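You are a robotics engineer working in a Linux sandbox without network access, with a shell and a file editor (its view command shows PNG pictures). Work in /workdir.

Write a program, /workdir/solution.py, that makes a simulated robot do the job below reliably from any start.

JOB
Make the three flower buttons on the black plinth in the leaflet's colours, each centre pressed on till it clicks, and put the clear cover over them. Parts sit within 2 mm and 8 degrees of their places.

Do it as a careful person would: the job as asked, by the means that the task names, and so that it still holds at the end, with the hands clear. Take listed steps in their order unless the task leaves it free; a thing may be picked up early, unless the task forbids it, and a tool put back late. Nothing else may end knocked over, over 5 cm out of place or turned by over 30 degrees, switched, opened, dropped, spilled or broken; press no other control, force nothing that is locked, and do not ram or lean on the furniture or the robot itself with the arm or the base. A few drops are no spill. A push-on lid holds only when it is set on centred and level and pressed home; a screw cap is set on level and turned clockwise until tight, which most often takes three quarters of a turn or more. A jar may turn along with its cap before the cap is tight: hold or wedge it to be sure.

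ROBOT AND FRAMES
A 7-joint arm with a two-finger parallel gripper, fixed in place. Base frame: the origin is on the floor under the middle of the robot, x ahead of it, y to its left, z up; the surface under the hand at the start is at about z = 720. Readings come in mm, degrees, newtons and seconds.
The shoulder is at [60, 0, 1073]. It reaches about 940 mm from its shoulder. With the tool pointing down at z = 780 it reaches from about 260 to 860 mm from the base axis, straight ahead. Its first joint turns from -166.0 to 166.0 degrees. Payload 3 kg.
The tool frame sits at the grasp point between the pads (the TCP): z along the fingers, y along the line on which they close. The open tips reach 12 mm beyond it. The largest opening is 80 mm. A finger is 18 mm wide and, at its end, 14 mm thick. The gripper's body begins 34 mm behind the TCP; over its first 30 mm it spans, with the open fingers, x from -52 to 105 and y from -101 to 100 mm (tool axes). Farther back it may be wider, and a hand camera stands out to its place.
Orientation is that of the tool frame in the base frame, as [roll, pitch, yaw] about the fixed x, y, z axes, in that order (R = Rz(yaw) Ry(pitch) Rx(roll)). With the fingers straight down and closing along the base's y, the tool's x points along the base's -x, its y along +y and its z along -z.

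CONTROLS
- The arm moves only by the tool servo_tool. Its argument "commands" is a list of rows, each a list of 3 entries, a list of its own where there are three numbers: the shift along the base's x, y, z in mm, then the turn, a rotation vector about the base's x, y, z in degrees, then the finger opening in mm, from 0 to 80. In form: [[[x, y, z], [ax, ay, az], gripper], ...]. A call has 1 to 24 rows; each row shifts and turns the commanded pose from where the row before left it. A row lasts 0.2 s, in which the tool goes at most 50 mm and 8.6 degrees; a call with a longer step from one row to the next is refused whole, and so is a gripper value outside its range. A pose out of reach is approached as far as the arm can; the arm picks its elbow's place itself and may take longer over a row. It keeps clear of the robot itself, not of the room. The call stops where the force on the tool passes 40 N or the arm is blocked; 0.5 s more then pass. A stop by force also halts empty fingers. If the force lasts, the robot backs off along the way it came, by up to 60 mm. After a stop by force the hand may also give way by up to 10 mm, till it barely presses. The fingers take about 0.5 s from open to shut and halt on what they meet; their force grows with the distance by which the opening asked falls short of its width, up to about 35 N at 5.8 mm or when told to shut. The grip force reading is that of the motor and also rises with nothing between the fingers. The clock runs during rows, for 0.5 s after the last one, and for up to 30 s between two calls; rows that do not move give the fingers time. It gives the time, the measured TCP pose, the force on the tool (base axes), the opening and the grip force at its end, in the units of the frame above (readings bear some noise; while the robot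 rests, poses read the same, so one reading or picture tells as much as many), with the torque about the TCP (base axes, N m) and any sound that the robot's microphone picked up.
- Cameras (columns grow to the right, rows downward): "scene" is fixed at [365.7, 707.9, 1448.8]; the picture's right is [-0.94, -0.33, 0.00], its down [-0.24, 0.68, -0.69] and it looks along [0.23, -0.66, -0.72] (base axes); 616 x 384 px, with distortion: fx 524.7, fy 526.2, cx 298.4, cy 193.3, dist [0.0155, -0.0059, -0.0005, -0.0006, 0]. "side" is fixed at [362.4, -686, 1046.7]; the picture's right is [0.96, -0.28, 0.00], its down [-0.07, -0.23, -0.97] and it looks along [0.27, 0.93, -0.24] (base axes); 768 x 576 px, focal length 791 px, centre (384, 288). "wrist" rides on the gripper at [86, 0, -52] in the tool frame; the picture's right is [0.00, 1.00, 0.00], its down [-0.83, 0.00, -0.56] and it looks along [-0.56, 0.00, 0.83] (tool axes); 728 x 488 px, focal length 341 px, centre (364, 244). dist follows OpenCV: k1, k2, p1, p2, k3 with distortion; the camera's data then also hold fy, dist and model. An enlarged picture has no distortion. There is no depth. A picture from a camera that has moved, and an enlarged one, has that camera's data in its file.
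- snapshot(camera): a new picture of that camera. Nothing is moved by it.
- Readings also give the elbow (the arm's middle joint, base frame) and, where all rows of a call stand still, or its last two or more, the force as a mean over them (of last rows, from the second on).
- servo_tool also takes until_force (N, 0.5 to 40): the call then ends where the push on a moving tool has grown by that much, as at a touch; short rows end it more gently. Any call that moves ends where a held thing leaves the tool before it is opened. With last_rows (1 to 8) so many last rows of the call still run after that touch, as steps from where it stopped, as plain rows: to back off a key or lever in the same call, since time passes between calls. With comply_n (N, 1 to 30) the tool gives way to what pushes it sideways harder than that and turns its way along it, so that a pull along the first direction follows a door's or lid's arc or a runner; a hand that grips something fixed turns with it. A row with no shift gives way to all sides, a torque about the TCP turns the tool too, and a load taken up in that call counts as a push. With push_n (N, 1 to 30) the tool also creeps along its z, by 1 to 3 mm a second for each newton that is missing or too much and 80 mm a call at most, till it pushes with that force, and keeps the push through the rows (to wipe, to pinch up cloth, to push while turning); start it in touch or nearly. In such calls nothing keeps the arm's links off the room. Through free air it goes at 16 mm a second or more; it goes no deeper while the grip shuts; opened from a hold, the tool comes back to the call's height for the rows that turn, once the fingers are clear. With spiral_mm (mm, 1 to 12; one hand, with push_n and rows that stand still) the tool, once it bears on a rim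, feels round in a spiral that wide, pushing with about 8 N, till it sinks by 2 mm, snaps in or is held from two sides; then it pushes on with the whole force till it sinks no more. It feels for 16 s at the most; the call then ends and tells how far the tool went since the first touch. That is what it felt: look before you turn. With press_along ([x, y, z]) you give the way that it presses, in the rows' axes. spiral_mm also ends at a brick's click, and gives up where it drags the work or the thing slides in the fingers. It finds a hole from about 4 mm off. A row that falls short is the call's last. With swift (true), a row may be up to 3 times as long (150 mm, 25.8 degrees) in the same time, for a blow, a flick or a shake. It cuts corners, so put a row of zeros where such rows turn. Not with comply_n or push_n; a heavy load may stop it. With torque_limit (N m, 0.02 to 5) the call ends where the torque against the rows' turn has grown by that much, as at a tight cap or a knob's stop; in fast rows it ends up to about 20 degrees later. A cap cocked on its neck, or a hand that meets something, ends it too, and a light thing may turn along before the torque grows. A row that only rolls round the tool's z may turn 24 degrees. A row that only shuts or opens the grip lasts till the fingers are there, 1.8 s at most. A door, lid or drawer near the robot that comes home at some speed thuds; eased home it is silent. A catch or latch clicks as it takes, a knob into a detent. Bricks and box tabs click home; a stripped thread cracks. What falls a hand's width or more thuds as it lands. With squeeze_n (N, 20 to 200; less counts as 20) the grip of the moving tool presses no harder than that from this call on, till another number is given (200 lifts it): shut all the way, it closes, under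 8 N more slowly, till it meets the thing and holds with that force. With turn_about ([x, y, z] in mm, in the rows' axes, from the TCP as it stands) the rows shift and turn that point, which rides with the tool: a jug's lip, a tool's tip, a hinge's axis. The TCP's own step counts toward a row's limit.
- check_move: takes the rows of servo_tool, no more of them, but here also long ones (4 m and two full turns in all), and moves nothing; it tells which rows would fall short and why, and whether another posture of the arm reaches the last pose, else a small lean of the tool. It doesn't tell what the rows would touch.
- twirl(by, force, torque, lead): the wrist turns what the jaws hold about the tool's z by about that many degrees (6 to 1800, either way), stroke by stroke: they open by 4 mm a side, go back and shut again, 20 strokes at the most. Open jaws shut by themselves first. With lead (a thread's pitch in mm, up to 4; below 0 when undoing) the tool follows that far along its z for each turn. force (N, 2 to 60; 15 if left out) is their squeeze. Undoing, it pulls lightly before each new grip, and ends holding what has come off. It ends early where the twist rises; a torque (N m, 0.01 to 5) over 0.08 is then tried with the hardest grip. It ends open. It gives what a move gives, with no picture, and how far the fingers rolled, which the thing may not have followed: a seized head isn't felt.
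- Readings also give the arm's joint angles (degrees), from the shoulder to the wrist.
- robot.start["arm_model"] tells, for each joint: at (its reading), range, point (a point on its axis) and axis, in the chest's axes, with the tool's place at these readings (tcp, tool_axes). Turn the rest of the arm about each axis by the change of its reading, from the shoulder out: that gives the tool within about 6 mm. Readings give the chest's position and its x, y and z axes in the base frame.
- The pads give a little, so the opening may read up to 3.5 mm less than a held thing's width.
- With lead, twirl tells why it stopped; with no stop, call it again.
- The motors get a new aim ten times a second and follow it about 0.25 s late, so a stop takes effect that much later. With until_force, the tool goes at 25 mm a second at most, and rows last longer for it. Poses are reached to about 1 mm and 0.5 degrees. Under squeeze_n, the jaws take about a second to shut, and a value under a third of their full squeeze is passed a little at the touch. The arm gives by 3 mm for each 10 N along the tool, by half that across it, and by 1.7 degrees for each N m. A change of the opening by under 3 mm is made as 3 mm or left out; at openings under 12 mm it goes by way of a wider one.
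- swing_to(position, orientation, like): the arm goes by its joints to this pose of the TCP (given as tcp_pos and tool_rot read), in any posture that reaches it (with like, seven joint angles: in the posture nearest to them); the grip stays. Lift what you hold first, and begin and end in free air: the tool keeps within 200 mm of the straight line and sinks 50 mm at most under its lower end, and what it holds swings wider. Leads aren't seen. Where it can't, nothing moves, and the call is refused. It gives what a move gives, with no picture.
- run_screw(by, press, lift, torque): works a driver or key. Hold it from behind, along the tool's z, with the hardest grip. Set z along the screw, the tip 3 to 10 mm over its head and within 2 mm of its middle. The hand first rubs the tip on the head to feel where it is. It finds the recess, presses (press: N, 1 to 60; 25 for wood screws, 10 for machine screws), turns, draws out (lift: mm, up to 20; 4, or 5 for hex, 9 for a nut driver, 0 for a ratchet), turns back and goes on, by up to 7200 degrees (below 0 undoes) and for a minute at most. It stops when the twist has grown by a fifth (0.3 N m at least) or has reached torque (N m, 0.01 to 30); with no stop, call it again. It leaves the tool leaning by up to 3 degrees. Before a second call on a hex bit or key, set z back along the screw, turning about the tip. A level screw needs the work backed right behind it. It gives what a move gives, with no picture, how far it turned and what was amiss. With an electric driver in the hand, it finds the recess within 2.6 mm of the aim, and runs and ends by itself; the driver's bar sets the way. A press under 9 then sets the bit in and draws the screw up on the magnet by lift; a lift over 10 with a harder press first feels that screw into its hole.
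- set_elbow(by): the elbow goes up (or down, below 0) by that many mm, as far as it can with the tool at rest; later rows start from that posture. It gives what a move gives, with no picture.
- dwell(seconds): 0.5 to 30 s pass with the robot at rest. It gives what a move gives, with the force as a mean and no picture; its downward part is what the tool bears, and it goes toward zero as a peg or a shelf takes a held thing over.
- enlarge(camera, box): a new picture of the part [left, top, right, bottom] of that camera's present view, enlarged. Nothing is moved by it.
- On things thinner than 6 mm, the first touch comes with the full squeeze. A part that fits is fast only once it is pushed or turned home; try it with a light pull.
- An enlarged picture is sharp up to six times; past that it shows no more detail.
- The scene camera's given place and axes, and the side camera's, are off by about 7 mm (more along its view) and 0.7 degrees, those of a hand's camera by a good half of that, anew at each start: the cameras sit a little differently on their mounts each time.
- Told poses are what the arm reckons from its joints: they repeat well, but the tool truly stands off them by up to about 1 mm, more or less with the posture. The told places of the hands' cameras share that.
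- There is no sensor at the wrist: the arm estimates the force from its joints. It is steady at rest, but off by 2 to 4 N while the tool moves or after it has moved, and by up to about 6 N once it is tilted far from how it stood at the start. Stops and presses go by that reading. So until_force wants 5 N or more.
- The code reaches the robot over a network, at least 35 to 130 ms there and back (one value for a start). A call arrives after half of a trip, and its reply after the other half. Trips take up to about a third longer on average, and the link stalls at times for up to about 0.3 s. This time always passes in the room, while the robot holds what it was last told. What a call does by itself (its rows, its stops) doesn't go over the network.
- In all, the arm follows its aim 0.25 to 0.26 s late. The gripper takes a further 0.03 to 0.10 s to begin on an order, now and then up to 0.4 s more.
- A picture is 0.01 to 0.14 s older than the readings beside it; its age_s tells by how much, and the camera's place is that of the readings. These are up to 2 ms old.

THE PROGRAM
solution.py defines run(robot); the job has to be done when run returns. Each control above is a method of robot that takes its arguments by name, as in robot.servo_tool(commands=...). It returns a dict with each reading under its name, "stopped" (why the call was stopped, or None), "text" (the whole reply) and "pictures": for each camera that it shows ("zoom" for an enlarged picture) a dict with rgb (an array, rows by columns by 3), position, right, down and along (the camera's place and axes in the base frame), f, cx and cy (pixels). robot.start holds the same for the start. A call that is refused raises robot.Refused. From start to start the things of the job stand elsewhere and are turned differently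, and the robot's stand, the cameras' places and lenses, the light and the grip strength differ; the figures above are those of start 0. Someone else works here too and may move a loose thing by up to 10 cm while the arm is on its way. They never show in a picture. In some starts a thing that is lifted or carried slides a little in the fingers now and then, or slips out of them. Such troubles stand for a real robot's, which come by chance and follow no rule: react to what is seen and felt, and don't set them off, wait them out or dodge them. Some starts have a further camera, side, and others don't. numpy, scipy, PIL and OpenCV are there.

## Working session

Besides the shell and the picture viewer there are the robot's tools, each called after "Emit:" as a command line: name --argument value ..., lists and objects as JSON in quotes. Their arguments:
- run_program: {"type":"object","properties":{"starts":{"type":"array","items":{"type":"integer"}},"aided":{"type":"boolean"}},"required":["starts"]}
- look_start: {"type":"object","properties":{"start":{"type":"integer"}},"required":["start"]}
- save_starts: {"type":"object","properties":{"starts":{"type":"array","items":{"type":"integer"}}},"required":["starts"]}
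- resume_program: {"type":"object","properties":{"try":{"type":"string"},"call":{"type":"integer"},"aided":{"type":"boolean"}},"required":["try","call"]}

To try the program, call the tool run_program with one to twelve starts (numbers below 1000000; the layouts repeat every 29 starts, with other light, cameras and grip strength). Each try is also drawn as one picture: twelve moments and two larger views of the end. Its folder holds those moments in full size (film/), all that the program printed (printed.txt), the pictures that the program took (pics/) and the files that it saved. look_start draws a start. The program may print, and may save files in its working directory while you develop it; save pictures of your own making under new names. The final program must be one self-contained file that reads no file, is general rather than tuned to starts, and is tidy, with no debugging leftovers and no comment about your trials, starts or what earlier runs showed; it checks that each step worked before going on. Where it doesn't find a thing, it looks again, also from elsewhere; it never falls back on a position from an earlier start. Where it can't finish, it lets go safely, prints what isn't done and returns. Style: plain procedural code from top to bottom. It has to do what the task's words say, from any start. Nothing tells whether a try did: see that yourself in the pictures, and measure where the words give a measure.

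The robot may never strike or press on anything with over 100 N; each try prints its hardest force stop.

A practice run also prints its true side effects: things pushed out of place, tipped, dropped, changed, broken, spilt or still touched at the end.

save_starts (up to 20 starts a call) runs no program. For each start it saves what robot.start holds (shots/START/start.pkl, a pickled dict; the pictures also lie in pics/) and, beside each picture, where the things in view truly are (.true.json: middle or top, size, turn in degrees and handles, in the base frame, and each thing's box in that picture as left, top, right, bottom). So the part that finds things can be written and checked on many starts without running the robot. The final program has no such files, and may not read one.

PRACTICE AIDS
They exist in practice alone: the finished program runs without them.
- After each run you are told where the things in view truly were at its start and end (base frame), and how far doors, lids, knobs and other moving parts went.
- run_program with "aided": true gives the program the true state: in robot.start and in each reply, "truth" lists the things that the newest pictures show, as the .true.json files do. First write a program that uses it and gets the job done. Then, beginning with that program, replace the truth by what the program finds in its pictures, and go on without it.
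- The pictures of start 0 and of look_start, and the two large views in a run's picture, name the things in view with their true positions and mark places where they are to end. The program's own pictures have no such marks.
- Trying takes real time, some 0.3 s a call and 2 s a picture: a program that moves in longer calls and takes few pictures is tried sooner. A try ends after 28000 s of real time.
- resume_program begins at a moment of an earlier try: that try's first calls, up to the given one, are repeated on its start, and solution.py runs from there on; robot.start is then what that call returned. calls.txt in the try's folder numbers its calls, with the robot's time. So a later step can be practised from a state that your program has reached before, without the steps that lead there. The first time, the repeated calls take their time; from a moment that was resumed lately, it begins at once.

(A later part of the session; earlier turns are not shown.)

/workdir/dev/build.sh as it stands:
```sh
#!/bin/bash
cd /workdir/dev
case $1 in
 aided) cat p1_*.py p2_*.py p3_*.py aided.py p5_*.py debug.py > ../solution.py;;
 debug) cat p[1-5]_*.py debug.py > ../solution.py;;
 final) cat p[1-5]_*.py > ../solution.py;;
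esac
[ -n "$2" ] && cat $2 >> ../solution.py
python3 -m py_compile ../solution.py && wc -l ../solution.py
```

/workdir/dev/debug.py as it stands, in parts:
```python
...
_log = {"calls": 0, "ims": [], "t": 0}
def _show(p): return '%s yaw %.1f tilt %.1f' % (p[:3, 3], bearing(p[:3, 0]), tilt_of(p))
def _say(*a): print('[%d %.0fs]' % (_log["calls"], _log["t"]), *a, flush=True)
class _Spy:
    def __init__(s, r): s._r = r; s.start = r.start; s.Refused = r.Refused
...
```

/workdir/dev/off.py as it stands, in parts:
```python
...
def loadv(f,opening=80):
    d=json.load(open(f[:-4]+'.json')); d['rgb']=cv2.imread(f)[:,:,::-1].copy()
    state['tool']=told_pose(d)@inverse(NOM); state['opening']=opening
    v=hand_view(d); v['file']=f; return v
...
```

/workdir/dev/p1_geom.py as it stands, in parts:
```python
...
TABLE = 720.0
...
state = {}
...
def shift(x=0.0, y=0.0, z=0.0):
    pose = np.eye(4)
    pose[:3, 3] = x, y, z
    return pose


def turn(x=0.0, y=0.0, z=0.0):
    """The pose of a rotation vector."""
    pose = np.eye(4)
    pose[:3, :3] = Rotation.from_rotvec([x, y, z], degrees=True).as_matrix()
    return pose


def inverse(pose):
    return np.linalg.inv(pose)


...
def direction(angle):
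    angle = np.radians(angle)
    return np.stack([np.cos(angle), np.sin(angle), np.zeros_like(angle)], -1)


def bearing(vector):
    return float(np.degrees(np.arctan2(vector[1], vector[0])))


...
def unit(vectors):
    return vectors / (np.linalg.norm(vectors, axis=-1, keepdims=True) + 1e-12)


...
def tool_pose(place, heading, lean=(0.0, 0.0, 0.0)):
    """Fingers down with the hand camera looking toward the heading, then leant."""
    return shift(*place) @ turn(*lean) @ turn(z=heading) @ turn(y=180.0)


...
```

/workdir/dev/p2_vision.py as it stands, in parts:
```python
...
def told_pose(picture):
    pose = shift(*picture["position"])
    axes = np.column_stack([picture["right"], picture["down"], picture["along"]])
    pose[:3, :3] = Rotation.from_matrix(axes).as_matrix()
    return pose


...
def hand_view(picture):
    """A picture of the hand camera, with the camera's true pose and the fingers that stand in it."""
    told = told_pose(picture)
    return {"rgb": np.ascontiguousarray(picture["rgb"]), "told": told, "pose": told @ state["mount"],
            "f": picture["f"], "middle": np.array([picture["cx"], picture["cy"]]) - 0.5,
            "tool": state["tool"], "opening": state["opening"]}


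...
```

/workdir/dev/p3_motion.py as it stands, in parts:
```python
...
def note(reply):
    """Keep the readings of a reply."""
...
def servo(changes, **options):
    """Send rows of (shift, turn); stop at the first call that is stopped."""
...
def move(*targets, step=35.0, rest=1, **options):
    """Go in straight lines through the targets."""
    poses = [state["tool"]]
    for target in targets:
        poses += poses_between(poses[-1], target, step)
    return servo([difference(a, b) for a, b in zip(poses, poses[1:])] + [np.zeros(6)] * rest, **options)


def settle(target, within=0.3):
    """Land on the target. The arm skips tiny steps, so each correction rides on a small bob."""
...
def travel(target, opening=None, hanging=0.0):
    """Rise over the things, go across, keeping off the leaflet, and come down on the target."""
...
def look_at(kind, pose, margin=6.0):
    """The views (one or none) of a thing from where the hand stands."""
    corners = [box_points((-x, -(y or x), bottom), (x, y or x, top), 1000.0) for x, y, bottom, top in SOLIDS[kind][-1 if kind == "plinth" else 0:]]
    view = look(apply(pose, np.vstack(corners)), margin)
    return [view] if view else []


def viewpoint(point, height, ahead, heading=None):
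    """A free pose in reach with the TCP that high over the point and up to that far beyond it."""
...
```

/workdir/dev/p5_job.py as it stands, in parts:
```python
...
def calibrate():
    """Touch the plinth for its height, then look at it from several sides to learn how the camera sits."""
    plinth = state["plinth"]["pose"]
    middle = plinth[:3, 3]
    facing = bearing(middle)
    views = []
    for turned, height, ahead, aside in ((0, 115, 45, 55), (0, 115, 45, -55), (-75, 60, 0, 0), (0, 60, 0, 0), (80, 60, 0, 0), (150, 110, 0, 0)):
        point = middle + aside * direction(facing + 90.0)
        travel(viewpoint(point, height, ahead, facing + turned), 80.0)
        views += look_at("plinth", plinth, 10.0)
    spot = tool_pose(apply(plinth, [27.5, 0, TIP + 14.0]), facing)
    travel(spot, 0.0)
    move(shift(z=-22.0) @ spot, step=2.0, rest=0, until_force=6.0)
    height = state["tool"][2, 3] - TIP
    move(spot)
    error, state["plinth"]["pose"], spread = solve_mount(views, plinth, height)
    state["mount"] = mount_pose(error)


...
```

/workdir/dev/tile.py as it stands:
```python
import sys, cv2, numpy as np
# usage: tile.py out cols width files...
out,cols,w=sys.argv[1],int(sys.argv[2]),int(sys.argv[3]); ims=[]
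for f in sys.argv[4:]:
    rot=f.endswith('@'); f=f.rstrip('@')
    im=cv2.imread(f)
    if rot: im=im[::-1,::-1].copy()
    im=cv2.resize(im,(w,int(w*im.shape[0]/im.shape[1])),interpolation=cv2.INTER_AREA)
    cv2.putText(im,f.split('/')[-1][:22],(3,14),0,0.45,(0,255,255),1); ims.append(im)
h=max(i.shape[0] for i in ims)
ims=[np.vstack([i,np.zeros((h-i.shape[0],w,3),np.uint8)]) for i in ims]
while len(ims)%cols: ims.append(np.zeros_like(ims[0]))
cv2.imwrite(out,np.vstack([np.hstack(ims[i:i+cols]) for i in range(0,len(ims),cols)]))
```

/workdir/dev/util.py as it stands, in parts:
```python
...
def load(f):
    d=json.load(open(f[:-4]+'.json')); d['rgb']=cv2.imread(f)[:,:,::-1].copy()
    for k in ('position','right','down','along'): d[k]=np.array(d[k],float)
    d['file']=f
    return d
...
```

View /workdir/dev/m.png

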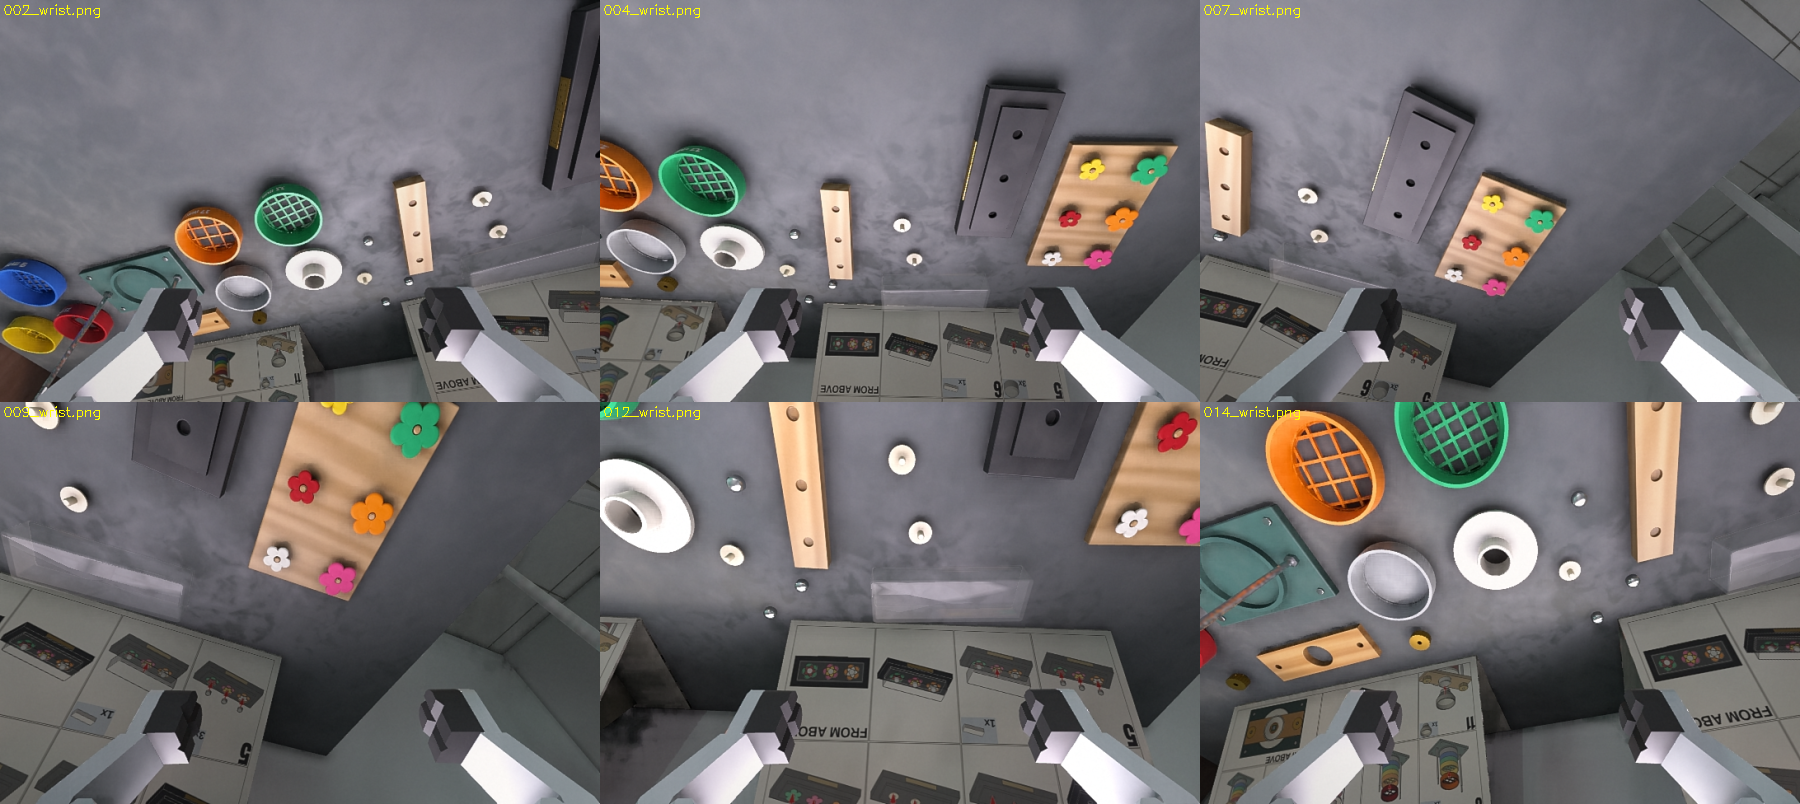

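```bash
cd /workdir; cat > dev/lf1.py <<'E'
exec(open('/workdir/dev/off.py').read())
l=pickle.load(open('/workdir/runs/009_start0/log.pkl','rb'))
state['mount']=l['mount']
V=[loadv(f) for f in sorted(glob.glob('/workdir/runs/009_start0/pics/*_wrist.png'))][1:]
sift=cv2.SIFT_create(contrastThreshold=0.015)
for v in V:
    g=cv2.cvtColor(v['rgb'],cv2.COLOR_RGB2GRAY); v['k'],v['d']=sift.detectAndCompute(g,None)
def ray(v,u): return unit(np.c_[(u-v['middle'])/v['f'],np.ones(len(u))]@v['pose'][:3,:3].T)
P=[]
for i in range(6):
  for j in range(i+1,6):
    a,b=V[i],V[j]
    m=cv2.BFMatcher().knnMatch(a['d'],b['d'],k=2); m=[x for x,y in m if x.distance<0.8*y.distance]
    ra=ray(a,np.array([a['k'][x.queryIdx].pt for x in m])); rb=ray(b,np.array([b['k'][x.trainIdx].pt for x in m]))
    oa,ob=a['pose'][:3,3],b['pose'][:3,3]; n=np.cross(ra,rb); d=ob-oa
    ta=(np.cross(d,rb)*n).sum(1)/(n*n).sum(1); tb=(np.cross(d,ra)*n).sum(1)/(n*n).sum(1)
    pa,pb=oa+ta[:,None]*ra,ob+tb[:,None]*rb
    ok=(np.linalg.norm(pa-pb,axis=1)<2)&(ta>0)&(tb>0)
    p=((pa+pb)/2)[ok]; P.append(p); print(i,j,len(m),ok.sum(),((p[:,0]>820)&(p[:,2]>730)).sum())
P=np.vstack(P); Q=P[(P[:,0]>820)&(P[:,2]>728)&(P[:,1]>-85)&(P[:,1]<340)&(P[:,0]<1050)]
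for it in range(5):
    A=np.c_[np.ones(len(Q)),Q[:,1]-129,Q[:,2]-720]; c=np.linalg.lstsq(A,Q[:,0],rcond=None)[0]; r=Q[:,0]-A@c; print(c,len(Q),r.std(),np.degrees(np.arctan(c[1:])))
    Q=Q[abs(r)<max(2*r.std(),2)]
Q=P[(P[:,0]>820)&(P[:,2]>728)&(P[:,1]<-100)&(P[:,0]<1050)]
for it in range(5):
    A=np.c_[np.ones(len(Q)),Q[:,1]+300,Q[:,2]-720]; c=np.linalg.lstsq(A,Q[:,0],rcond=None)[0]; r=Q[:,0]-A@c; print(c,len(Q),r.std(),np.degrees(np.arctan(c[1:])))
    Q=Q[abs(r)<max(2*r.std(),2)]
E
python3 dev/lf1.py; python3 - <<'E'
import json,glob
for s in range(29):
    T={}
    for f in glob.glob(f'/workdir/shots/{s}/pics/*.true.json'):
        for t in json.load(open(f))['things']:
            T[(t['name'],tuple(t.get('centre',t.get('middle',[]))))]=t
    print(s,[(k[1],t['yaw'],t['size']) for k,t in T.items() if 'leaflet' in k[0]],[(k[1][:2],t['yaw']) for k,t in T.items() if 'rail' in k[0]])
E
```

```text
0 1 168 87 27
0 2 77 17 2
0 3 47 3 3
0 4 101 20 18
0 5 136 53 33
1 2 190 99 20
1 3 100 21 13
1 4 174 65 42
1 5 164 39 33
2 3 129 38 11
2 4 75 29 27
2 5 62 7 7
3 4 144 43 35
3 5 70 6 6
4 5 141 57 50
[827.82  -0.03   0.55] 250 7.590413596481941 [-1.53 28.87]
[825.84  -0.02   0.57] 239 2.3099617396217247 [-1.24 29.5 ]
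[825.36  -0.02   0.57] 226 1.5214323113319137 [-1.35 29.64]
[825.11  -0.03   0.57] 206 1.1131539278830078 [-1.44 29.72]
[825.09  -0.03   0.57] 195 0.9846026191619999 [-1.45 29.73]
[840.86  -0.03   0.56] 77 4.067935976962348 [-1.79 29.08]
[841.95  -0.03   0.54] 76 2.4728857496521472 [-1.99 28.29]
[841.39  -0.03   0.55] 71 1.9473143046390684 [-1.46 29.01]
[841.37  -0.02   0.55] 65 1.4649580906530597 [-1.17 29.01]
[841.22  -0.02   0.56] 62 1.278408678595704 [-1.12 29.24]
0 [] [((665.0, -45.0), 0.0)]
1 [] []
2 [] []
3 [] [((715.0, -45.0), 0.0)]
4 [] [((715.0, -145.0), 0.0)]
5 [] []
6 [] []
7 [] [((665.0, 55.0), 0.0)]
8 [] []
9 [] []
10 [] []
11 [] []
12 [] []
13 [] [((765.0, -95.0), 0.0)]
14 [] [((715.0, 5.0), 0.0)]
15 [] []
16 [] []
17 [] []
18 [] []
19 [] [((665.0, 55.0), 0.0)]
20 [] [((665.0, -95.0), 0.0)]
21 [] [((665.0, 5.0), 0.0)]
22 [] [((715.0, -95.0), 0.0)]
23 [] []
24 [] []
25 [] []
26 [] []
27 [] [((665.0, -95.0), 0.0)]
28 [] [((691.0, -60.0), 4.0)]
```

```bash
cd /workdir
cat > dev/gather.py <<'E'

# ======== dataset gathering
def rays_through(view, pixels):
    return unit(np.c_[(pixels - view["middle"]) / view["f"], np.ones(len(pixels))] @ view["pose"][:3, :3].T)

def surface_points(views, miss):
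    sift = cv2.SIFT_create(contrastThreshold=0.012)
    for view in views:
        if "features" not in view:
            view["features"] = sift.detectAndCompute(cv2.cvtColor(view["rgb"], cv2.COLOR_RGB2GRAY), None)
    points = []
    for index, a in enumerate(views):
        for b in views[:index]:
            pairs = [m for m, n in cv2.BFMatcher().knnMatch(a["features"][1], b["features"][1], k=2) if m.distance < 0.8 * n.distance]
            ra = rays_through(a, np.reshape([a["features"][0][m.queryIdx].pt for m in pairs], (-1, 2)))
            rb = rays_through(b, np.reshape([b["features"][0][m.trainIdx].pt for m in pairs], (-1, 2)))
            normal, base = np.cross(ra, rb), b["pose"][:3, 3] - a["pose"][:3, 3]
            square = (normal ** 2).sum(1) + 1e-9
            ta, tb = (np.cross(base, rb) * normal).sum(1) / square, (np.cross(base, ra) * normal).sum(1) / square
            good = (abs(unit(normal) @ base) < miss) & (ta > 150) & (tb > 150) & (square > 0.02)
            points.append((a["pose"][:3, 3] + ta[:, None] * ra)[good])
    return np.vstack(points)

def leaflet_from(points):
    points = points[(points[:, 2] > TABLE + 30) & (points[:, 2] < TABLE + 280)]
    best = None
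    for yaw in np.arange(-180, 180, 1.0):
        n = direction(yaw) * np.cos(np.radians(30)) + [0, 0, 0.5]
        d = np.sort(points @ n)
        k = np.searchsorted(d, d + 8) - np.arange(len(d))
        if best is None or k.max() > best[0]: best = (k.max(), yaw, n, d[np.argmax(k)] + 4)
    _, yaw, n, d = best
    near = points[abs(points @ n - d) < 4]
    return shift(*near.mean(0)) @ turn(z=yaw + 90) @ turn(x=60.0)

def run_data(robot):
    wrist = robot.start["pictures"]["wrist"]
    state.clear()
    state.update(robot=robot, clicks=0, grip=80.0, mount=np.eye(4), stacks=[[], [], []], things=[])
    note(robot.start)
    state["camera"] = inverse(state["tool"]) @ told_pose(wrist)
    state["lens"] = {"f": wrist["f"], "middle": np.array([wrist["cx"], wrist["cy"]]), "size": wrist["rgb"].shape[1::-1]}
    scene = robot.start["pictures"]["scene"]
    aim = scene["position"] + scene["along"] * (TABLE - scene["position"][2]) / scene["along"][2]
    b = bearing(aim)
    truth = list(robot.start["truth"]); views = []
    def tag(vs, *label):
        for v in vs: _log["views"][v["n"]]["tag"] = label
    for turned, radius, z in ((-22, 470, 990), (0, 470, 990), (24, 470, 990), (20, 690, 960), (0, 690, 960), (-20, 690, 960)):
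        travel(tool_pose(radius * direction(b + turned) + [0, 0, z], b + turned), 80.0)
        out = robot.snapshot(camera="wrist"); views.append(hand_view(out["pictures"]["wrist"])); truth += out["truth"]; tag(views[-1:], "survey")
        W, H = state["lens"]["size"]
        for x in (0, W // 2):
            for y in (0, H // 2):
                tag([hand_view(robot.enlarge(camera="wrist", box=[x, y, x + W // 2, y + H // 2])["pictures"]["zoom"])], "tile")
    seen = set()
    for t in truth[::-1]:
        key = (t["name"], tuple(np.round(np.array(t["centre"]) / 1.0)))
        if key in seen: continue
        seen.add(key); x, y, z = t["centre"]; n = t["name"].split()
        P = lambda z: shift(x, y, z) @ turn(z=t["yaw"])
        if "plinth" in n: state["plinth"] = {"kind": "plinth", "pose": P(747.0)}; state["things"].append(state["plinth"])
        elif "back" in n: state["things"].append({"kind": "back", "colour": None, "pose": P(729.0)})
        elif "centre" in n: state["things"].append({"kind": "centre", "colour": None, "pose": P(720.0)})
        elif "cover" in n: state["things"].append({"kind": "cover", "colour": None, "pose": P(754.0)})
        elif "petal" in n: state["things"].append({"kind": n[0], "colour": n[1], "pose": P(742.5)})
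    state["leaflet"] = leaflet_from(surface_points(views, 6.0))
    calibrate()
    for v in views: v["pose"] = v["told"] @ state["mount"]
    state["leaflet"] = leaflet_from(surface_points(views, 2.0))
    for t in state["things"]:
        if t["kind"] in ("back", "centre", "cover") or t.get("colour") == "white":
            p = t["pose"][:3, 3]
            travel(viewpoint(p, 130.0 if t["kind"] == "cover" else 85.0, 50.0), 80.0)
            tag(look_at(t["kind"], t["pose"], 14.0), "inspect", t["kind"], p)
            if t["kind"] in ("centre", "cover"):
                travel(viewpoint(p, 110.0 if t["kind"] == "cover" else 45.0, 0.0, bearing(p) + 80.0), 80.0)
                tag(look_at(t["kind"], t["pose"], 14.0), "side", t["kind"], p)
    travel(shift(z=100.0) @ state["tool"], 80.0)
    print("\n" * 30)
_run = run_data
E
dev/build.sh aided dev/gather.py
```

```text
935 ../solution.pycat: dev/gather.py: No such file or directory
```

Emit:
run_program --starts '[14,8]' --aided true

```text
start 14: the program ran to its end; ended at 117 s after 93 calls; force stops 0; side effects: fl back2 is still touched; picture: runs/010_start14/film.png
truly, at the start (base frame, mm): sample plinth middle [548.0, 114.0, 733.0], turned 3.0 degrees; button back middle [658.0, -53.0, 730.0], turned 89.0 degrees; large orange petal ring middle [706.0, 363.0, 742.0], turned -128.0 degrees; small white petal ring middle [722.0, 262.0, 742.0], turned -97.0 degrees; button back middle [581.0, 16.0, 730.0], turned 133.0 degrees; large pink petal ring middle [765.0, 317.0, 742.0], turned -111.0 degrees; small yellow petal ring middle [605.0, 355.0, 742.0], turned -80.0 degrees; button back middle [729.0, 53.0, 730.0], turned -14.0 degrees; large green petal ring middle [648.0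, 409.0, 742.0], turned -94.0 degrees; small red petal ring middle [664.0, 308.0, 742.0], turned -63.0 degrees; clear cover middle [852.0, 107.0, 737.0], turned -90.0 degrees; button centre middle [697.0, -75.0, 725.0], turned 164.0 degrees; button centre middle [739.0, 166.0, 725.0], turned -179.0 degrees; button centre middle [796.0, 90.0, 725.0], turned 145.0 degrees; parts rail middle [715.0, 5.0, 729.0], turned 0.0 degrees; green sieve middle [630.0, -157.0, 734.0], turned -81.0 degrees
truly, at the end (base frame, mm): sample plinth middle [548.0, 114.0, 733.0], turned 3.0 degrees; button back middle [548.0, 114.0, 751.0], turned 104.0 degrees; large orange petal ring middle [706.0, 363.0, 742.0], turned -128.0 degrees; small white petal ring middle [722.0, 262.0, 742.0], turned -97.0 degrees; button back middle [493.0, 111.0, 751.0], turned 145.0 degrees; large pink petal ring middle [765.0, 317.0, 742.0], turned -111.0 degrees; small yellow petal ring middle [605.0, 355.0, 742.0], turned -80.0 degrees; button back middle [603.0, 116.0, 778.0], turned -6.0 degrees; large green petal ring middle [648.0, 409.0, 742.0], turned -94.0 degrees; small red petal ring middle [664.0, 308.0, 742.0], turned -63.0 degrees; clear cover middle [852.0, 107.0, 737.0], turned -90.0 degrees; button centre middle [697.0, -75.0, 725.0], turned 164.0 degrees; button centre middle [739.0, 166.0, 725.0], turned -179.0 degrees; button centre middle [796.0, 90.0, 725.0], turned 145.0 degrees; parts rail middle [715.0, 5.0, 729.0], turned 0.0 degrees; peg board middle [686.0, 338.0, 733.0], turned -128.0 degrees
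e: [1.58, 0.22, -0.16]
[75 98s]    servo 5  g14 [549.1, 114.5, 795.3] [179.7, -0.5, -170.4] F [-0.4, 1.2, 2.0] o 13.9
[76 98s] agree place back 0.99 [549.78 114.13 749.85] yaw 8.7 tilt 0.5 | tool [-1.01 -0.72 45.44] yaw -179.1 tilt 1.0 pic 76
[76 98s] PLACE back None 1 True in plinth [1.14 0.23 2.25] yaw 5.9 tilt 0.4
[77 101s]    servo 10  g80 [778.8, 56.2, 814.4] [-179.8, -0.1, -176.2] F [0.4, 0.6, 1.3] o 80.0 mean force: [0.82, 0.49, 1.26]
[78 101s] agree inspect back 0.96 [729.85  53.35 729.11] yaw 11.6 tilt 0.0 | tool [48.89  0.7  85.37] yaw 172.2 tilt 0.2 pic 78
[78 101s] plan back [729.85  53.35 729.11] yaw 11.6 tilt 0.0 (np.float64(4.180979631493838), array([ 0., -0., -0.])) gap 46.5 reach 122.1
[79 103s]    servo 5  g17 [729.2, 53.7, 774.3] [-179.8, -0.1, -175.9] F [0.7, 0.6, 1.0] o 16.7 mean force: [0.44, 0.24, 0.67]
[80 103s] agree pick back 0.99 [729.78  53.22 729.6 ] yaw 4.9 tilt 0.1 | tool [-0.62 -0.36 44.71] yaw 179.2 tilt 0.4 pic 80
[81 105s]    servo 6 {'until_force': 7.0} g17 [730.5, 53.3, 746.0] [179.5, 0.1, -175.9] F [-0.3, 0.4, 0.3] o 16.7
[82 106s]    servo 2  g17 [729.4, 52.9, 742.5] [-179.8, -0.2, -175.4] F [-0.1, 0.5, 0.7] o 16.7
[83 107s]    servo 2  g17 [729.6, 52.8, 743.5] [180.0, 0.3, -175.9] F [1.1, 1.4, 0.7] o 16.7
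[84 108s]    servo 2  g17 [729.2, 53.9, 742.2] [-179.8, -0.1, -175.9] F [1.4, 1.7, 0.0] o 16.7
[85 109s]    servo 2  g17 [730.7, 53.3, 743.4] [-179.9, -0.1, -175.9] F [-0.3, 1.1, 0.9] o 16.7
[86 110s]    servo 2  g17 [729.5, 53.1, 742.6] [179.7, 0.0, -175.8] F [-0.1, 0.4, 1.4] o 16.7
[87 111s]    servo 3  g0 [729.5, 53.1, 742.8] [179.7, 0.0, -175.8] F [0.0, 0.4, 1.7] o 5.9 mean force: [-0.08, 0.37, 1.58]
[88 112s]    servo 3  g0 [729.4, 53.3, 752.8] [179.7, 0.0, -175.8] F [1.1, 0.3, 0.9] o 5.9
[89 114s]    servo 4  g0 [730.1, 52.9, 788.1] [-179.6, -0.1, -175.8] F [-0.3, 0.8, 0.1] o 5.9
[90 114s] agree see_held back 0.56 [729.47  51.96 774.39] yaw 4.9 tilt 2.0 | tool [ 0.68 -0.8  13.72] yaw 179.3 tilt 1.9 pic 90
[90 114s] PICK back None [ 0.68 -0.8  13.72] yaw 179.3 tilt 1.9
[91 115s]    servo 1  g0 [730.3, 52.9, 803.8] [-179.6, -0.1, -175.8] F [1.3, 0.5, -1.1] o 5.9
[92 117s]    servo 8  g0 [603.9, 117.1, 790.3] [179.7, -1.6, -167.9] F [0.5, 3.5, 1.1] o 5.9 mean force: [0.48, 3.44, 0.89]
[93 117s] agree see_held back 0.14 [603.5  115.95 776.81] yaw 12.8 tilt 1.6 | tool [ 0.25 -1.11 13.49] yaw 179.3 tilt 2.2 pic 93
[93 117s] PLACE back None 2 False in plinth [177.82 -69.63 -18.34] yaw 2.0 tilt 0.1
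failed back None 2

start 8: the program ran to its end; ended at 369 s after 325 calls; force stops 2, the hardest at 40 N; side effects: none; picture: runs/010_start8/film.png
truly, at the start (base frame, mm): sample plinth middle [723.0, 123.0, 733.0], turned 89.0 degrees; button back middle [649.0, 45.0, 730.0], turned -76.0 degrees; large orange petal ring middle [717.0, 367.0, 742.0], turned -99.0 degrees; small white petal ring middle [780.0, 287.0, 742.0], turned -68.0 degrees; button back middle [633.0, 130.0, 730.0], turned 175.0 degrees; large pink petal ring middle [791.0, 356.0, 742.0], turned -82.0 degrees; small yellow petal ring middle [632.0, 311.0, 742.0], turned -51.0 degrees; button back middle [610.0, -58.0, 730.0], turned -49.0 degrees; large green petal ring middle [643.0, 380.0, 742.0], turned -65.0 degrees; small red petal ring middle [707.0, 299.0, 742.0], turned -34.0 degrees; clear cover middle [838.0, 137.0, 737.0], turned -109.0 degrees; button centre middle [852.0, 9.0, 725.0], turned 12.0 degrees; button centre middle [918.0, -41.0, 725.0], turned 3.0 degrees; button centre middle [536.0, -109.0, 725.0], turned 136.0 degrees
truly, at the end (base frame, mm): sample plinth middle [723.0, 123.0, 733.0], turned 89.0 degrees; button back middle [724.0, 177.0, 751.0], turned -69.0 degrees; large orange petal ring middle [723.0, 67.0, 751.0], turned -54.0 degrees; small white petal ring middle [723.0, 67.0, 754.0], turned -18.0 degrees; button back middle [723.0, 122.0, 751.0], turned 171.0 degrees; large pink petal ring middle [724.0, 123.0, 751.0], turned 21.0 degrees; small yellow petal ring middle [723.0, 123.0, 754.0], turned -15.0 degrees; button back middle [722.0, 68.0, 751.0], turned -34.0 degrees; large green petal ring middle [725.0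, 178.0, 751.0], turned 17.0 degrees; small red petal ring middle [724.0, 177.0, 754.0], turned -20.0 degrees; clear cover middle [838.0, 137.0, 737.0], turned -109.0 degrees; button centre middle [723.0, 122.0, 761.0], turned 39.0 degrees; button centre middle [918.0, -43.0, 725.0], turned 4.0 degrees; button centre middle [722.0, 68.0, 761.0], turned 155.0 degrees; parts rail middle [765.0, -45.0, 729.0], turned 0.0 degrees; sieve lid middle [800.0, -207.0, 737.0], turned -90.0 degrees
 (np.float64(-2.562791971310631), array([ -1.12, -24.97,  -0.  ])) gap 8.9 reach 6.0
[311 354s]    servo 7  g22 [900.4, -39.9, 762.8] [-179.9, 24.7, 177.0] F [-1.1, -0.2, -0.3] o 21.8 mean force: [-0.79, -0.12, -0.61]
[312 354s] agree pick centre 0.59 [917.28 -41.04 720.07] yaw 0.8 tilt 0.0 | tool [ 2.49 -0.17 45.89] yaw 175.8 tilt 24.7 pic 312
[313 356s]    servo 6 {'until_force': 7.0} g22 [912.1, -41.2, 736.5] [179.9, 25.1, 177.5] F [-0.4, 0.0, 0.3] o 21.8
[314 357s]    servo 2  g22 [914.1, -40.5, 736.4] [179.9, 25.2, 177.5] F [-0.7, 1.0, -0.3] o 21.8 stops so far: 1, the hardest at 40 N stopped in row 2: the force on the tool passed its limit at 40 N (the readings are from after the stop); the commanded pose is now the measured one
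[315 358s]    servo 2  g22 [914.2, -40.5, 736.4] [-180.0, 25.2, 177.4] F [-2.6, 1.1, 2.7] o 21.8 stops so far: 1, the hardest at 40 N
[316 359s]    servo 2  g22 [914.1, -40.8, 736.4] [-179.8, 24.9, 177.5] F [-1.5, 1.3, 5.3] o 22.1 stops so far: 1, the hardest at 40 N
[317 360s]    servo 2  g22 [914.0, -41.0, 736.4] [-179.9, 25.1, 177.5] F [-5.0, 2.3, 9.5] o 21.8 stops so far: 1, the hardest at 40 N
[318 361s]    servo 2  g22 [914.0, -40.9, 736.4] [-179.9, 25.1, 177.4] F [-8.0, 2.4, 12.7] o 21.8 stops so far: 1, the hardest at 40 N
[319 362s]    servo 2  g22 [914.1, -41.0, 736.4] [-180.0, 25.0, 177.2] F [-11.1, 2.6, 16.5] o 21.6 stops so far: 1, the hardest at 40 N
[320 363s]    servo 2  g22 [914.2, -41.0, 736.4] [-180.0, 24.8, 177.4] F [-15.1, 3.1, 20.2] o 21.6 stops so far: 1, the hardest at 40 N
[321 364s]    servo 2  g22 [914.2, -40.9, 736.3] [-180.0, 24.9, 177.4] F [-17.1, 2.2, 23.2] o 21.8 stops so far: 1, the hardest at 40 N
[322 365s]    servo 2  g22 [914.1, -40.9, 736.3] [-180.0, 25.0, 177.4] F [-15.1, 2.4, 25.0] o 21.8 stops so far: 1, the hardest at 40 N
[323 366s]    servo 3  g0 [915.0, -42.3, 736.5] [-179.7, 24.9, 177.4] F [-0.9, -1.8, 2.2] o 22.1 mean force: [-15.26, 1.63, 25.48] stops so far: 2, the hardest at 40 N stopped in row 1: the force on the tool passed its limit at 40 N (the readings are from after the stop); the commanded pose is now the measured one
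[324 368s]    servo 3  g22 [914.8, -42.8, 736.5] [-179.7, 24.9, 177.4] F [-0.3, -0.4, -0.2] o 21.6 mean force: [-0.07, -0.34, 0.19] stops so far: 2, the hardest at 40 N
[325 368s]    servo 2  g22 [900.6, -39.7, 762.5] [-180.0, 25.3, 177.3] F [-0.5, 0.2, -0.5] o 21.8 stops so far: 2, the hardest at 40 N
[325 368s] PICK centre None None
failed centre None 2
```

```bash
cd /workdir
dev/build.sh aided /workdir/dev/gather.py; python3 dev/tile.py dev/m.png 4 364 $(ls runs/010_start14/fit_*see_held*.jpg) $(ls runs/010_start8/fit_*see_held_back*.jpg)
```

```text
1016 ../solution.py
```

Emit:
run_program --starts '[14,8]' --aided true

```text
start 14: the program ran to its end; ended at 96 s after 80 calls; force stops 0; side effects: none; picture: runs/011_start14/film.png
truly, at the start (base frame, mm): sample plinth middle [548.0, 114.0, 733.0], turned 3.0 degrees; button back middle [658.0, -53.0, 730.0], turned 89.0 degrees; large orange petal ring middle [706.0, 363.0, 742.0], turned -128.0 degrees; small white petal ring middle [722.0, 262.0, 742.0], turned -97.0 degrees; button back middle [581.0, 16.0, 730.0], turned 133.0 degrees; large pink petal ring middle [765.0, 317.0, 742.0], turned -111.0 degrees; small yellow petal ring middle [605.0, 355.0, 742.0], turned -80.0 degrees; button back middle [729.0, 53.0, 730.0], turned -14.0 degrees; large green petal ring middle [648.0, 409.0, 742.0], turned -94.0 degrees; small red petal ring middle [664.0, 308.0, 742.0], turned -63.0 degrees; clear cover middle [852.0, 107.0, 737.0], turned -90.0 degrees; button centre middle [697.0, -75.0, 725.0], turned 164.0 degrees; button centre middle [739.0, 166.0, 725.0], turned -179.0 degrees; button centre middle [796.0, 90.0, 725.0], turned 145.0 degrees; parts rail middle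 [715.0, 5.0, 729.0], turned 0.0 degrees; green sieve middle [630.0, -157.0, 734.0], turned -81.0 degrees
truly, at the end (base frame, mm): sample plinth middle [548.0, 114.0, 733.0], turned 3.0 degrees; button back middle [658.0, -53.0, 730.0], turned 89.0 degrees; large orange petal ring middle [706.0, 363.0, 742.0], turned -128.0 degrees; small white petal ring middle [722.0, 262.0, 742.0], turned -97.0 degrees; button back middle [581.0, 16.0, 730.0], turned 133.0 degrees; large pink petal ring middle [765.0, 317.0, 742.0], turned -111.0 degrees; small yellow petal ring middle [605.0, 355.0, 742.0], turned -80.0 degrees; button back middle [729.0, 53.0, 730.0], turned -14.0 degrees; large green petal ring middle [648.0, 409.0, 742.0], turned -94.0 degrees; small red petal ring middle [664.0, 308.0, 742.0], turned -63.0 degrees; clear cover middle [842.0, 71.0, 737.0], turned -91.0 degrees; button centre middle [697.0, -75.0, 725.0], turned 164.0 degrees; button centre middle [739.0, 166.0, 725.0], turned -179.0 degrees; button centre middle [796.0, 90.0, 725.0], turned 145.0 degrees; parts rail middle [715.0, 5.0, 729.0], turned 0.0 degrees; sieve lid middle [750.0, -157.0, 737.0], turned -90.0 degrees
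0 46s]    servo 12 {'until_force': 6.0} g0 [575.7, 115.7, 759.6] [179.8, 0.1, -168.2] F [-0.4, 2.4, 1.5] o 0.0 stopped in row 9: the force on the tool changed by as much as was asked; the commanded pose now lies on the row's line, as far along as the tool got
[51 47s]    servo 2  g0 [574.8, 114.9, 772.8] [-179.8, 0.0, -168.3] F [-0.8, 0.8, 1.0] o 0.0
[51 47s] mount [-2.85  1.69  7.03  0.09  0.18  0.12] [548.55 113.91 747.6 ] yaw 3.0 tilt 0.1 spread 0.29
[52 50s]    servo 2  g0 [574.8, 115.4, 793.9] [-179.8, 0.0, -168.3] F [0.0, 2.4, 1.9] o 0.0
[53 53s]    servo 11  g80 [840.4, 95.0, 805.1] [-179.9, 0.0, -173.4] F [-1.3, 0.7, 0.4] o 80.0 mean force: [-0.67, 0.55, 0.54]
[55 57s]    servo 14  g80 [796.6, 89.2, 766.6] [-179.7, 0.0, -93.7] F [-0.1, -0.8, 4.8] o 79.7 mean force: [0.4, -0.72, 3.88]
[57 58s]    servo 2  g80 [795.7, 89.1, 792.3] [-180.0, 0.0, -93.8] F [1.0, 0.7, -1.1] o 80.0
[58 61s]    servo 13  g80 [787.8, 177.4, 805.9] [179.9, -0.1, -167.1] F [0.6, 2.1, 0.4] o 80.0 mean force: [0.66, 2.17, 0.41]
[60 65s]    servo 14  g80 [739.7, 165.9, 764.8] [-179.9, -0.2, -87.3] F [1.1, 0.5, -0.2] o 80.0 mean force: [1.2, 0.52, -0.47]
[62 66s]    servo 2  g80 [739.7, 166.6, 794.3] [-179.9, -0.2, -87.3] F [2.0, 0.4, -0.8] o 80.0
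[63 70s]    servo 17  g80 [746.5, -80.8, 805.5] [179.8, 0.2, 173.7] F [-0.7, 0.4, 1.2] o 80.0 mean force: [-0.55, 0.1, 1.15]
[65 73s]    servo 14  g80 [697.1, -74.9, 765.2] [180.0, -0.1, -106.0] F [0.3, 2.7, 1.9] o 80.0 mean force: [0.39, 2.5, 1.1]
[67 74s]    servo 2  g80 [697.0, -74.9, 793.6] [180.0, -0.1, -106.0] F [1.3, 4.3, 0.4] o 80.0
[68 78s]    servo 12  g80 [842.0, 106.3, 883.4] [179.9, -0.1, -172.9] F [-0.5, 2.0, 0.8] o 80.0 mean force: [-0.11, 2.0, 1.01]
[70 81s]    servo 14  g80 [839.7, 105.3, 863.9] [-179.7, 0.1, -93.0] F [-0.2, 1.4, 0.7] o 80.0 mean force: [-0.29, 1.21, 0.77]
[72 85s]    servo 15  g80 [778.5, 56.1, 814.1] [179.9, 0.2, -175.7] F [0.1, 0.7, 1.8] o 80.0 mean force: [0.21, 0.55, 1.64]
[74 87s]    servo 8  g80 [631.2, 17.5, 813.3] [179.8, -0.1, -178.3] F [2.0, 3.0, 0.2] o 80.0 mean force: [1.51, 2.46, 0.01]
[76 90s]    servo 12  g80 [768.8, 279.1, 827.8] [-179.8, -0.1, -160.4] F [-0.1, 0.8, -0.1] o 80.0 mean force: [0.61, 0.99, 0.03]
[78 94s]    servo 13  g80 [707.9, -56.7, 813.8] [180.0, 0.3, 175.8] F [0.1, 2.7, -0.6] o 80.0 mean force: [0.11, 2.3, -0.56]
[80 96s]    servo 6  g80 [707.5, -57.0, 913.8] [-179.9, 0.3, 175.8] F [-0.6, 0.6, 0.3] o 80.0 mean force: [-0.65, 0.83, 0.31]

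start 8: the program ran to its end; ended at 94 s after 80 calls; force stops 0; side effects: none; picture: runs/011_start8/film.png
truly, at the start (base frame, mm): sample plinth middle [723.0, 123.0, 733.0], turned 89.0 degrees; button back middle [649.0, 45.0, 730.0], turned -76.0 degrees; large orange petal ring middle [717.0, 367.0, 742.0], turned -99.0 degrees; small white petal ring middle [780.0, 287.0, 742.0], turned -68.0 degrees; button back middle [633.0, 130.0, 730.0], turned 175.0 degrees; large pink petal ring middle [791.0, 356.0, 742.0], turned -82.0 degrees; small yellow petal ring middle [632.0, 311.0, 742.0], turned -51.0 degrees; button back middle [610.0, -58.0, 730.0], turned -49.0 degrees; large green petal ring middle [643.0, 380.0, 742.0], turned -65.0 degrees; small red petal ring middle [707.0, 299.0, 742.0], turned -34.0 degrees; clear cover middle [838.0, 137.0, 737.0], turned -109.0 degrees; button centre middle [852.0, 9.0, 725.0], turned 12.0 degrees; button centre middle [918.0, -41.0, 725.0], turned 3.0 degrees; button centre middle [536.0, -109.0, 725.0], turned 136.0 degrees
truly, at the end (base frame, mm): sample plinth middle [723.0, 123.0, 733.0], turned 89.0 degrees; button back middle [649.0, 45.0, 730.0], turned -76.0 degrees; large orange petal ring middle [717.0, 367.0, 742.0], turned -99.0 degrees; small white petal ring middle [780.0, 287.0, 742.0], turned -68.0 degrees; button back middle [633.0, 130.0, 730.0], turned 175.0 degrees; large pink petal ring middle [791.0, 356.0, 742.0], turned -82.0 degrees; small yellow petal ring middle [632.0, 311.0, 742.0], turned -51.0 degrees; button back middle [610.0, -58.0, 730.0], turned -49.0 degrees; large green petal ring middle [643.0, 380.0, 742.0], turned -65.0 degrees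; small red petal ring middle [707.0, 299.0, 742.0], turned -34.0 degrees; clear cover middle [838.0, 137.0, 737.0], turned -109.0 degrees; button centre middle [852.0, 9.0, 725.0], turned 12.0 degrees; button centre middle [918.0, -41.0, 725.0], turned 3.0 degrees; button centre middle [536.0, -109.0, 725.0], turned 136.0 degrees; parts rail middle [765.0, -45.0, 729.0], turned 0.0 degrees; green sieve middle [680.0, -207.0, 734.0], turned -81.0 degrees
orce': 6.0} g0 [724.0, 150.0, 760.5] [-179.9, 0.1, -170.2] F [-0.5, 0.6, 0.4] o 0.0 stopped in row 10: the force on the tool changed by as much as was asked; the commanded pose now lies on the row's line, as far along as the tool got
[51 47s]    servo 2  g0 [723.2, 151.0, 772.7] [-179.9, 0.1, -170.2] F [0.6, 0.1, -0.1] o 0.0
[51 47s] mount [ 1.88  3.27  2.96  0.02 -0.7   0.43] [723.32 122.45 748.5 ] yaw 89.4 tilt 0.1 spread 0.38
[52 50s]    servo 2  g0 [722.9, 150.8, 793.7] [-179.9, 0.1, -170.3] F [-0.7, 0.5, -1.6] o 0.0
[53 53s]    servo 12  g80 [585.8, -119.5, 805.7] [179.7, -0.2, 168.4] F [-1.2, 2.0, 0.2] o 80.1 mean force: [-1.36, 1.34, 0.38]
[55 57s]    servo 14  g80 [536.6, -108.3, 764.7] [-179.8, 0.3, -111.4] F [-0.6, 0.8, -0.2] o 80.1 mean force: [-0.4, 0.53, -0.2]
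[57 58s]    servo 2  g80 [536.6, -108.3, 794.3] [-179.8, 0.3, -111.5] F [-0.7, 0.1, -0.1] o 80.1
[58 61s]    servo 13  g80 [846.6, -38.3, 804.6] [-179.9, -0.3, 177.2] F [-0.3, 0.3, 1.6] o 80.1 mean force: [-0.26, 0.52, 1.84]
[60 65s]    servo 14  g80 [840.6, -37.8, 765.1] [-179.9, -0.1, -102.3] F [-0.2, -0.1, 0.2] o 80.1 mean force: [0.18, -0.08, 0.16]
[62 66s]    servo 2  g80 [840.4, -37.6, 794.1] [-179.9, -0.1, -102.4] F [-0.2, 0.7, 0.6] o 80.1
[63 69s]    servo 14  g80 [849.0, 9.7, 805.2] [180.0, 0.1, -179.4] F [-0.5, -0.1, 0.0] o 80.1 mean force: [-0.52, -0.15, -0.05]
[65 73s]    servo 14  g80 [839.6, 7.7, 764.7] [180.0, -0.2, -99.7] F [-0.5, -0.1, 0.6] o 80.1 mean force: [-0.45, -0.18, 0.02]
[67 74s]    servo 2  g80 [839.5, 8.0, 793.6] [179.9, -0.2, -99.7] F [-0.2, 0.4, 0.8] o 80.1
[68 77s]    servo 13  g80 [834.5, 135.7, 884.0] [-179.9, 0.1, -170.6] F [0.0, 0.6, 0.8] o 80.1 mean force: [-0.15, 0.65, 0.74]
[70 80s]    servo 14  g80 [837.8, 137.2, 864.4] [179.6, 0.2, -90.5] F [0.5, 0.9, 0.2] o 80.1 mean force: [0.37, 0.86, 0.25]
[72 84s]    servo 16  g80 [659.7, -63.7, 813.4] [-179.7, 0.2, 174.6] F [-0.6, 0.4, 0.0] o 80.1 mean force: [-0.56, -0.05, 0.13]
[74 87s]    servo 9  g80 [682.2, 140.7, 813.8] [179.9, -0.2, -168.5] F [-1.0, 0.2, 0.4] o 80.1 mean force: [-0.86, 0.56, 0.25]
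[76 89s]    servo 9  g80 [792.8, 291.2, 827.6] [-180.0, -0.2, -160.0] F [-0.9, -0.1, 0.2] o 80.1 mean force: [-0.84, 0.22, 0.49]
[78 92s]    servo 11  g80 [699.0, 49.5, 814.0] [-179.9, 0.1, -175.7] F [-0.5, 1.0, 0.4] o 80.1 mean force: [-0.48, 0.79, 0.29]
[80 94s]    servo 6  g80 [699.1, 49.4, 914.0] [-179.9, 0.1, -175.7] F [0.0, 0.4, 0.4] o 80.1 mean force: [-0.25, 0.35, 0.58]
```

View /workdir/dev/m.png

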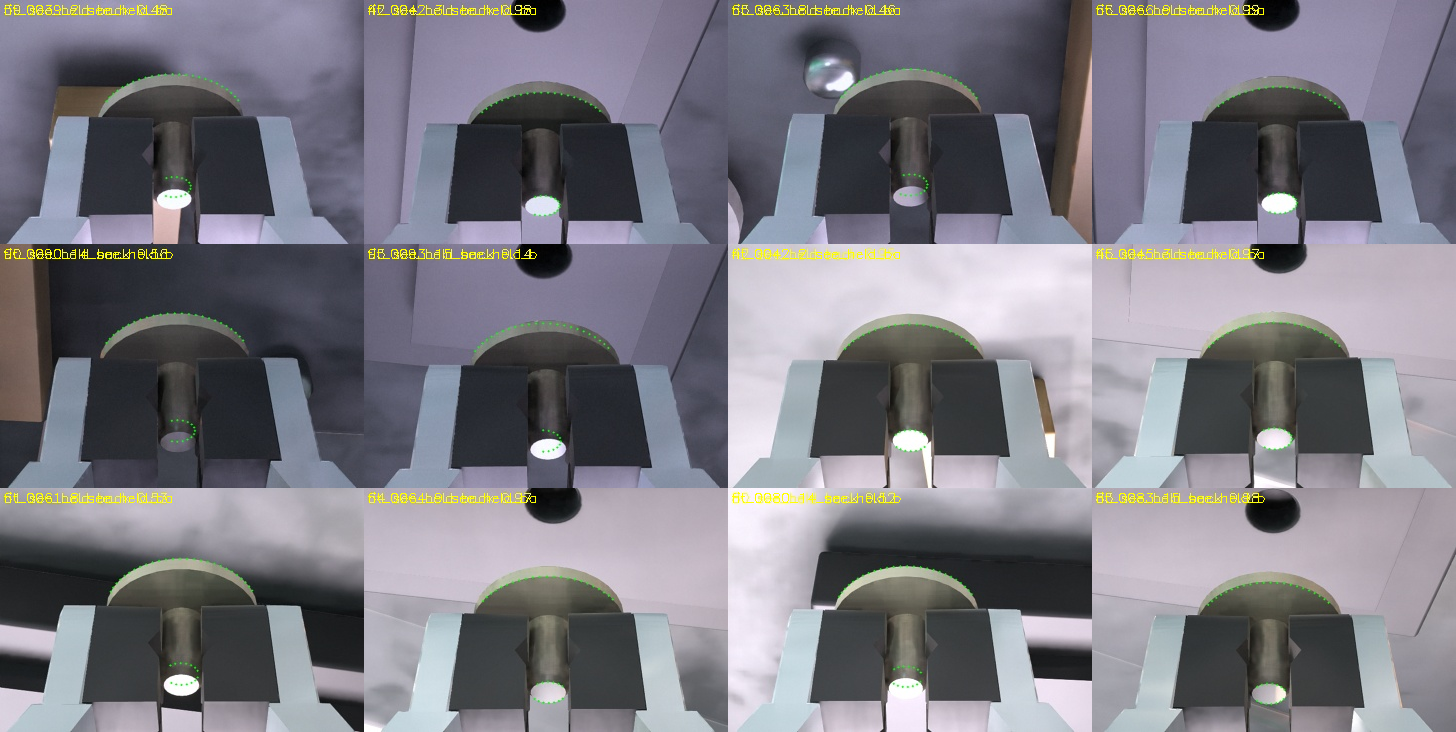

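```bash
cd /workdir; python3 - <<'E'
import re
p='dev/debug.py'; s=open(p).read()
s=s.replace("""def _say(*a): print('[%d %.0fs]' % (_log["calls"], _log["t"]), *a, flush=True)""","""def _say(*a):
    with open("log.txt", "a") as f: print('[%d %.0fs]' % (_log["calls"], _log["t"]), *a, file=f)""")
open(p,'w').write(s)
p='dev/p5_job.py'; s=open(p).read()
s=s.replace("""    move(shift(z=-22.0) @ spot, step=2.0, rest=0, until_force=6.0)
""","""    move(shift(z=-22.0) @ spot, step=2.0, rest=0, until_force=6.0)
    servo([np.array([0, 0, -3.0, 0, 0, 0])])
""")
open(p,'w').write(s)
p='dev/gather.py'; s=open(p).read()
s=s.replace("110.0 if t[\"kind\"] == \"cover\" else 45.0","110.0 if t[\"kind\"] == \"cover\" else 60.0").replace('    print("\\n" * 30)\n','')
open(p,'w').write(s)
E
dev/build.sh aided /workdir/dev/gather.py
```

```text
1017 ../solution.py
```

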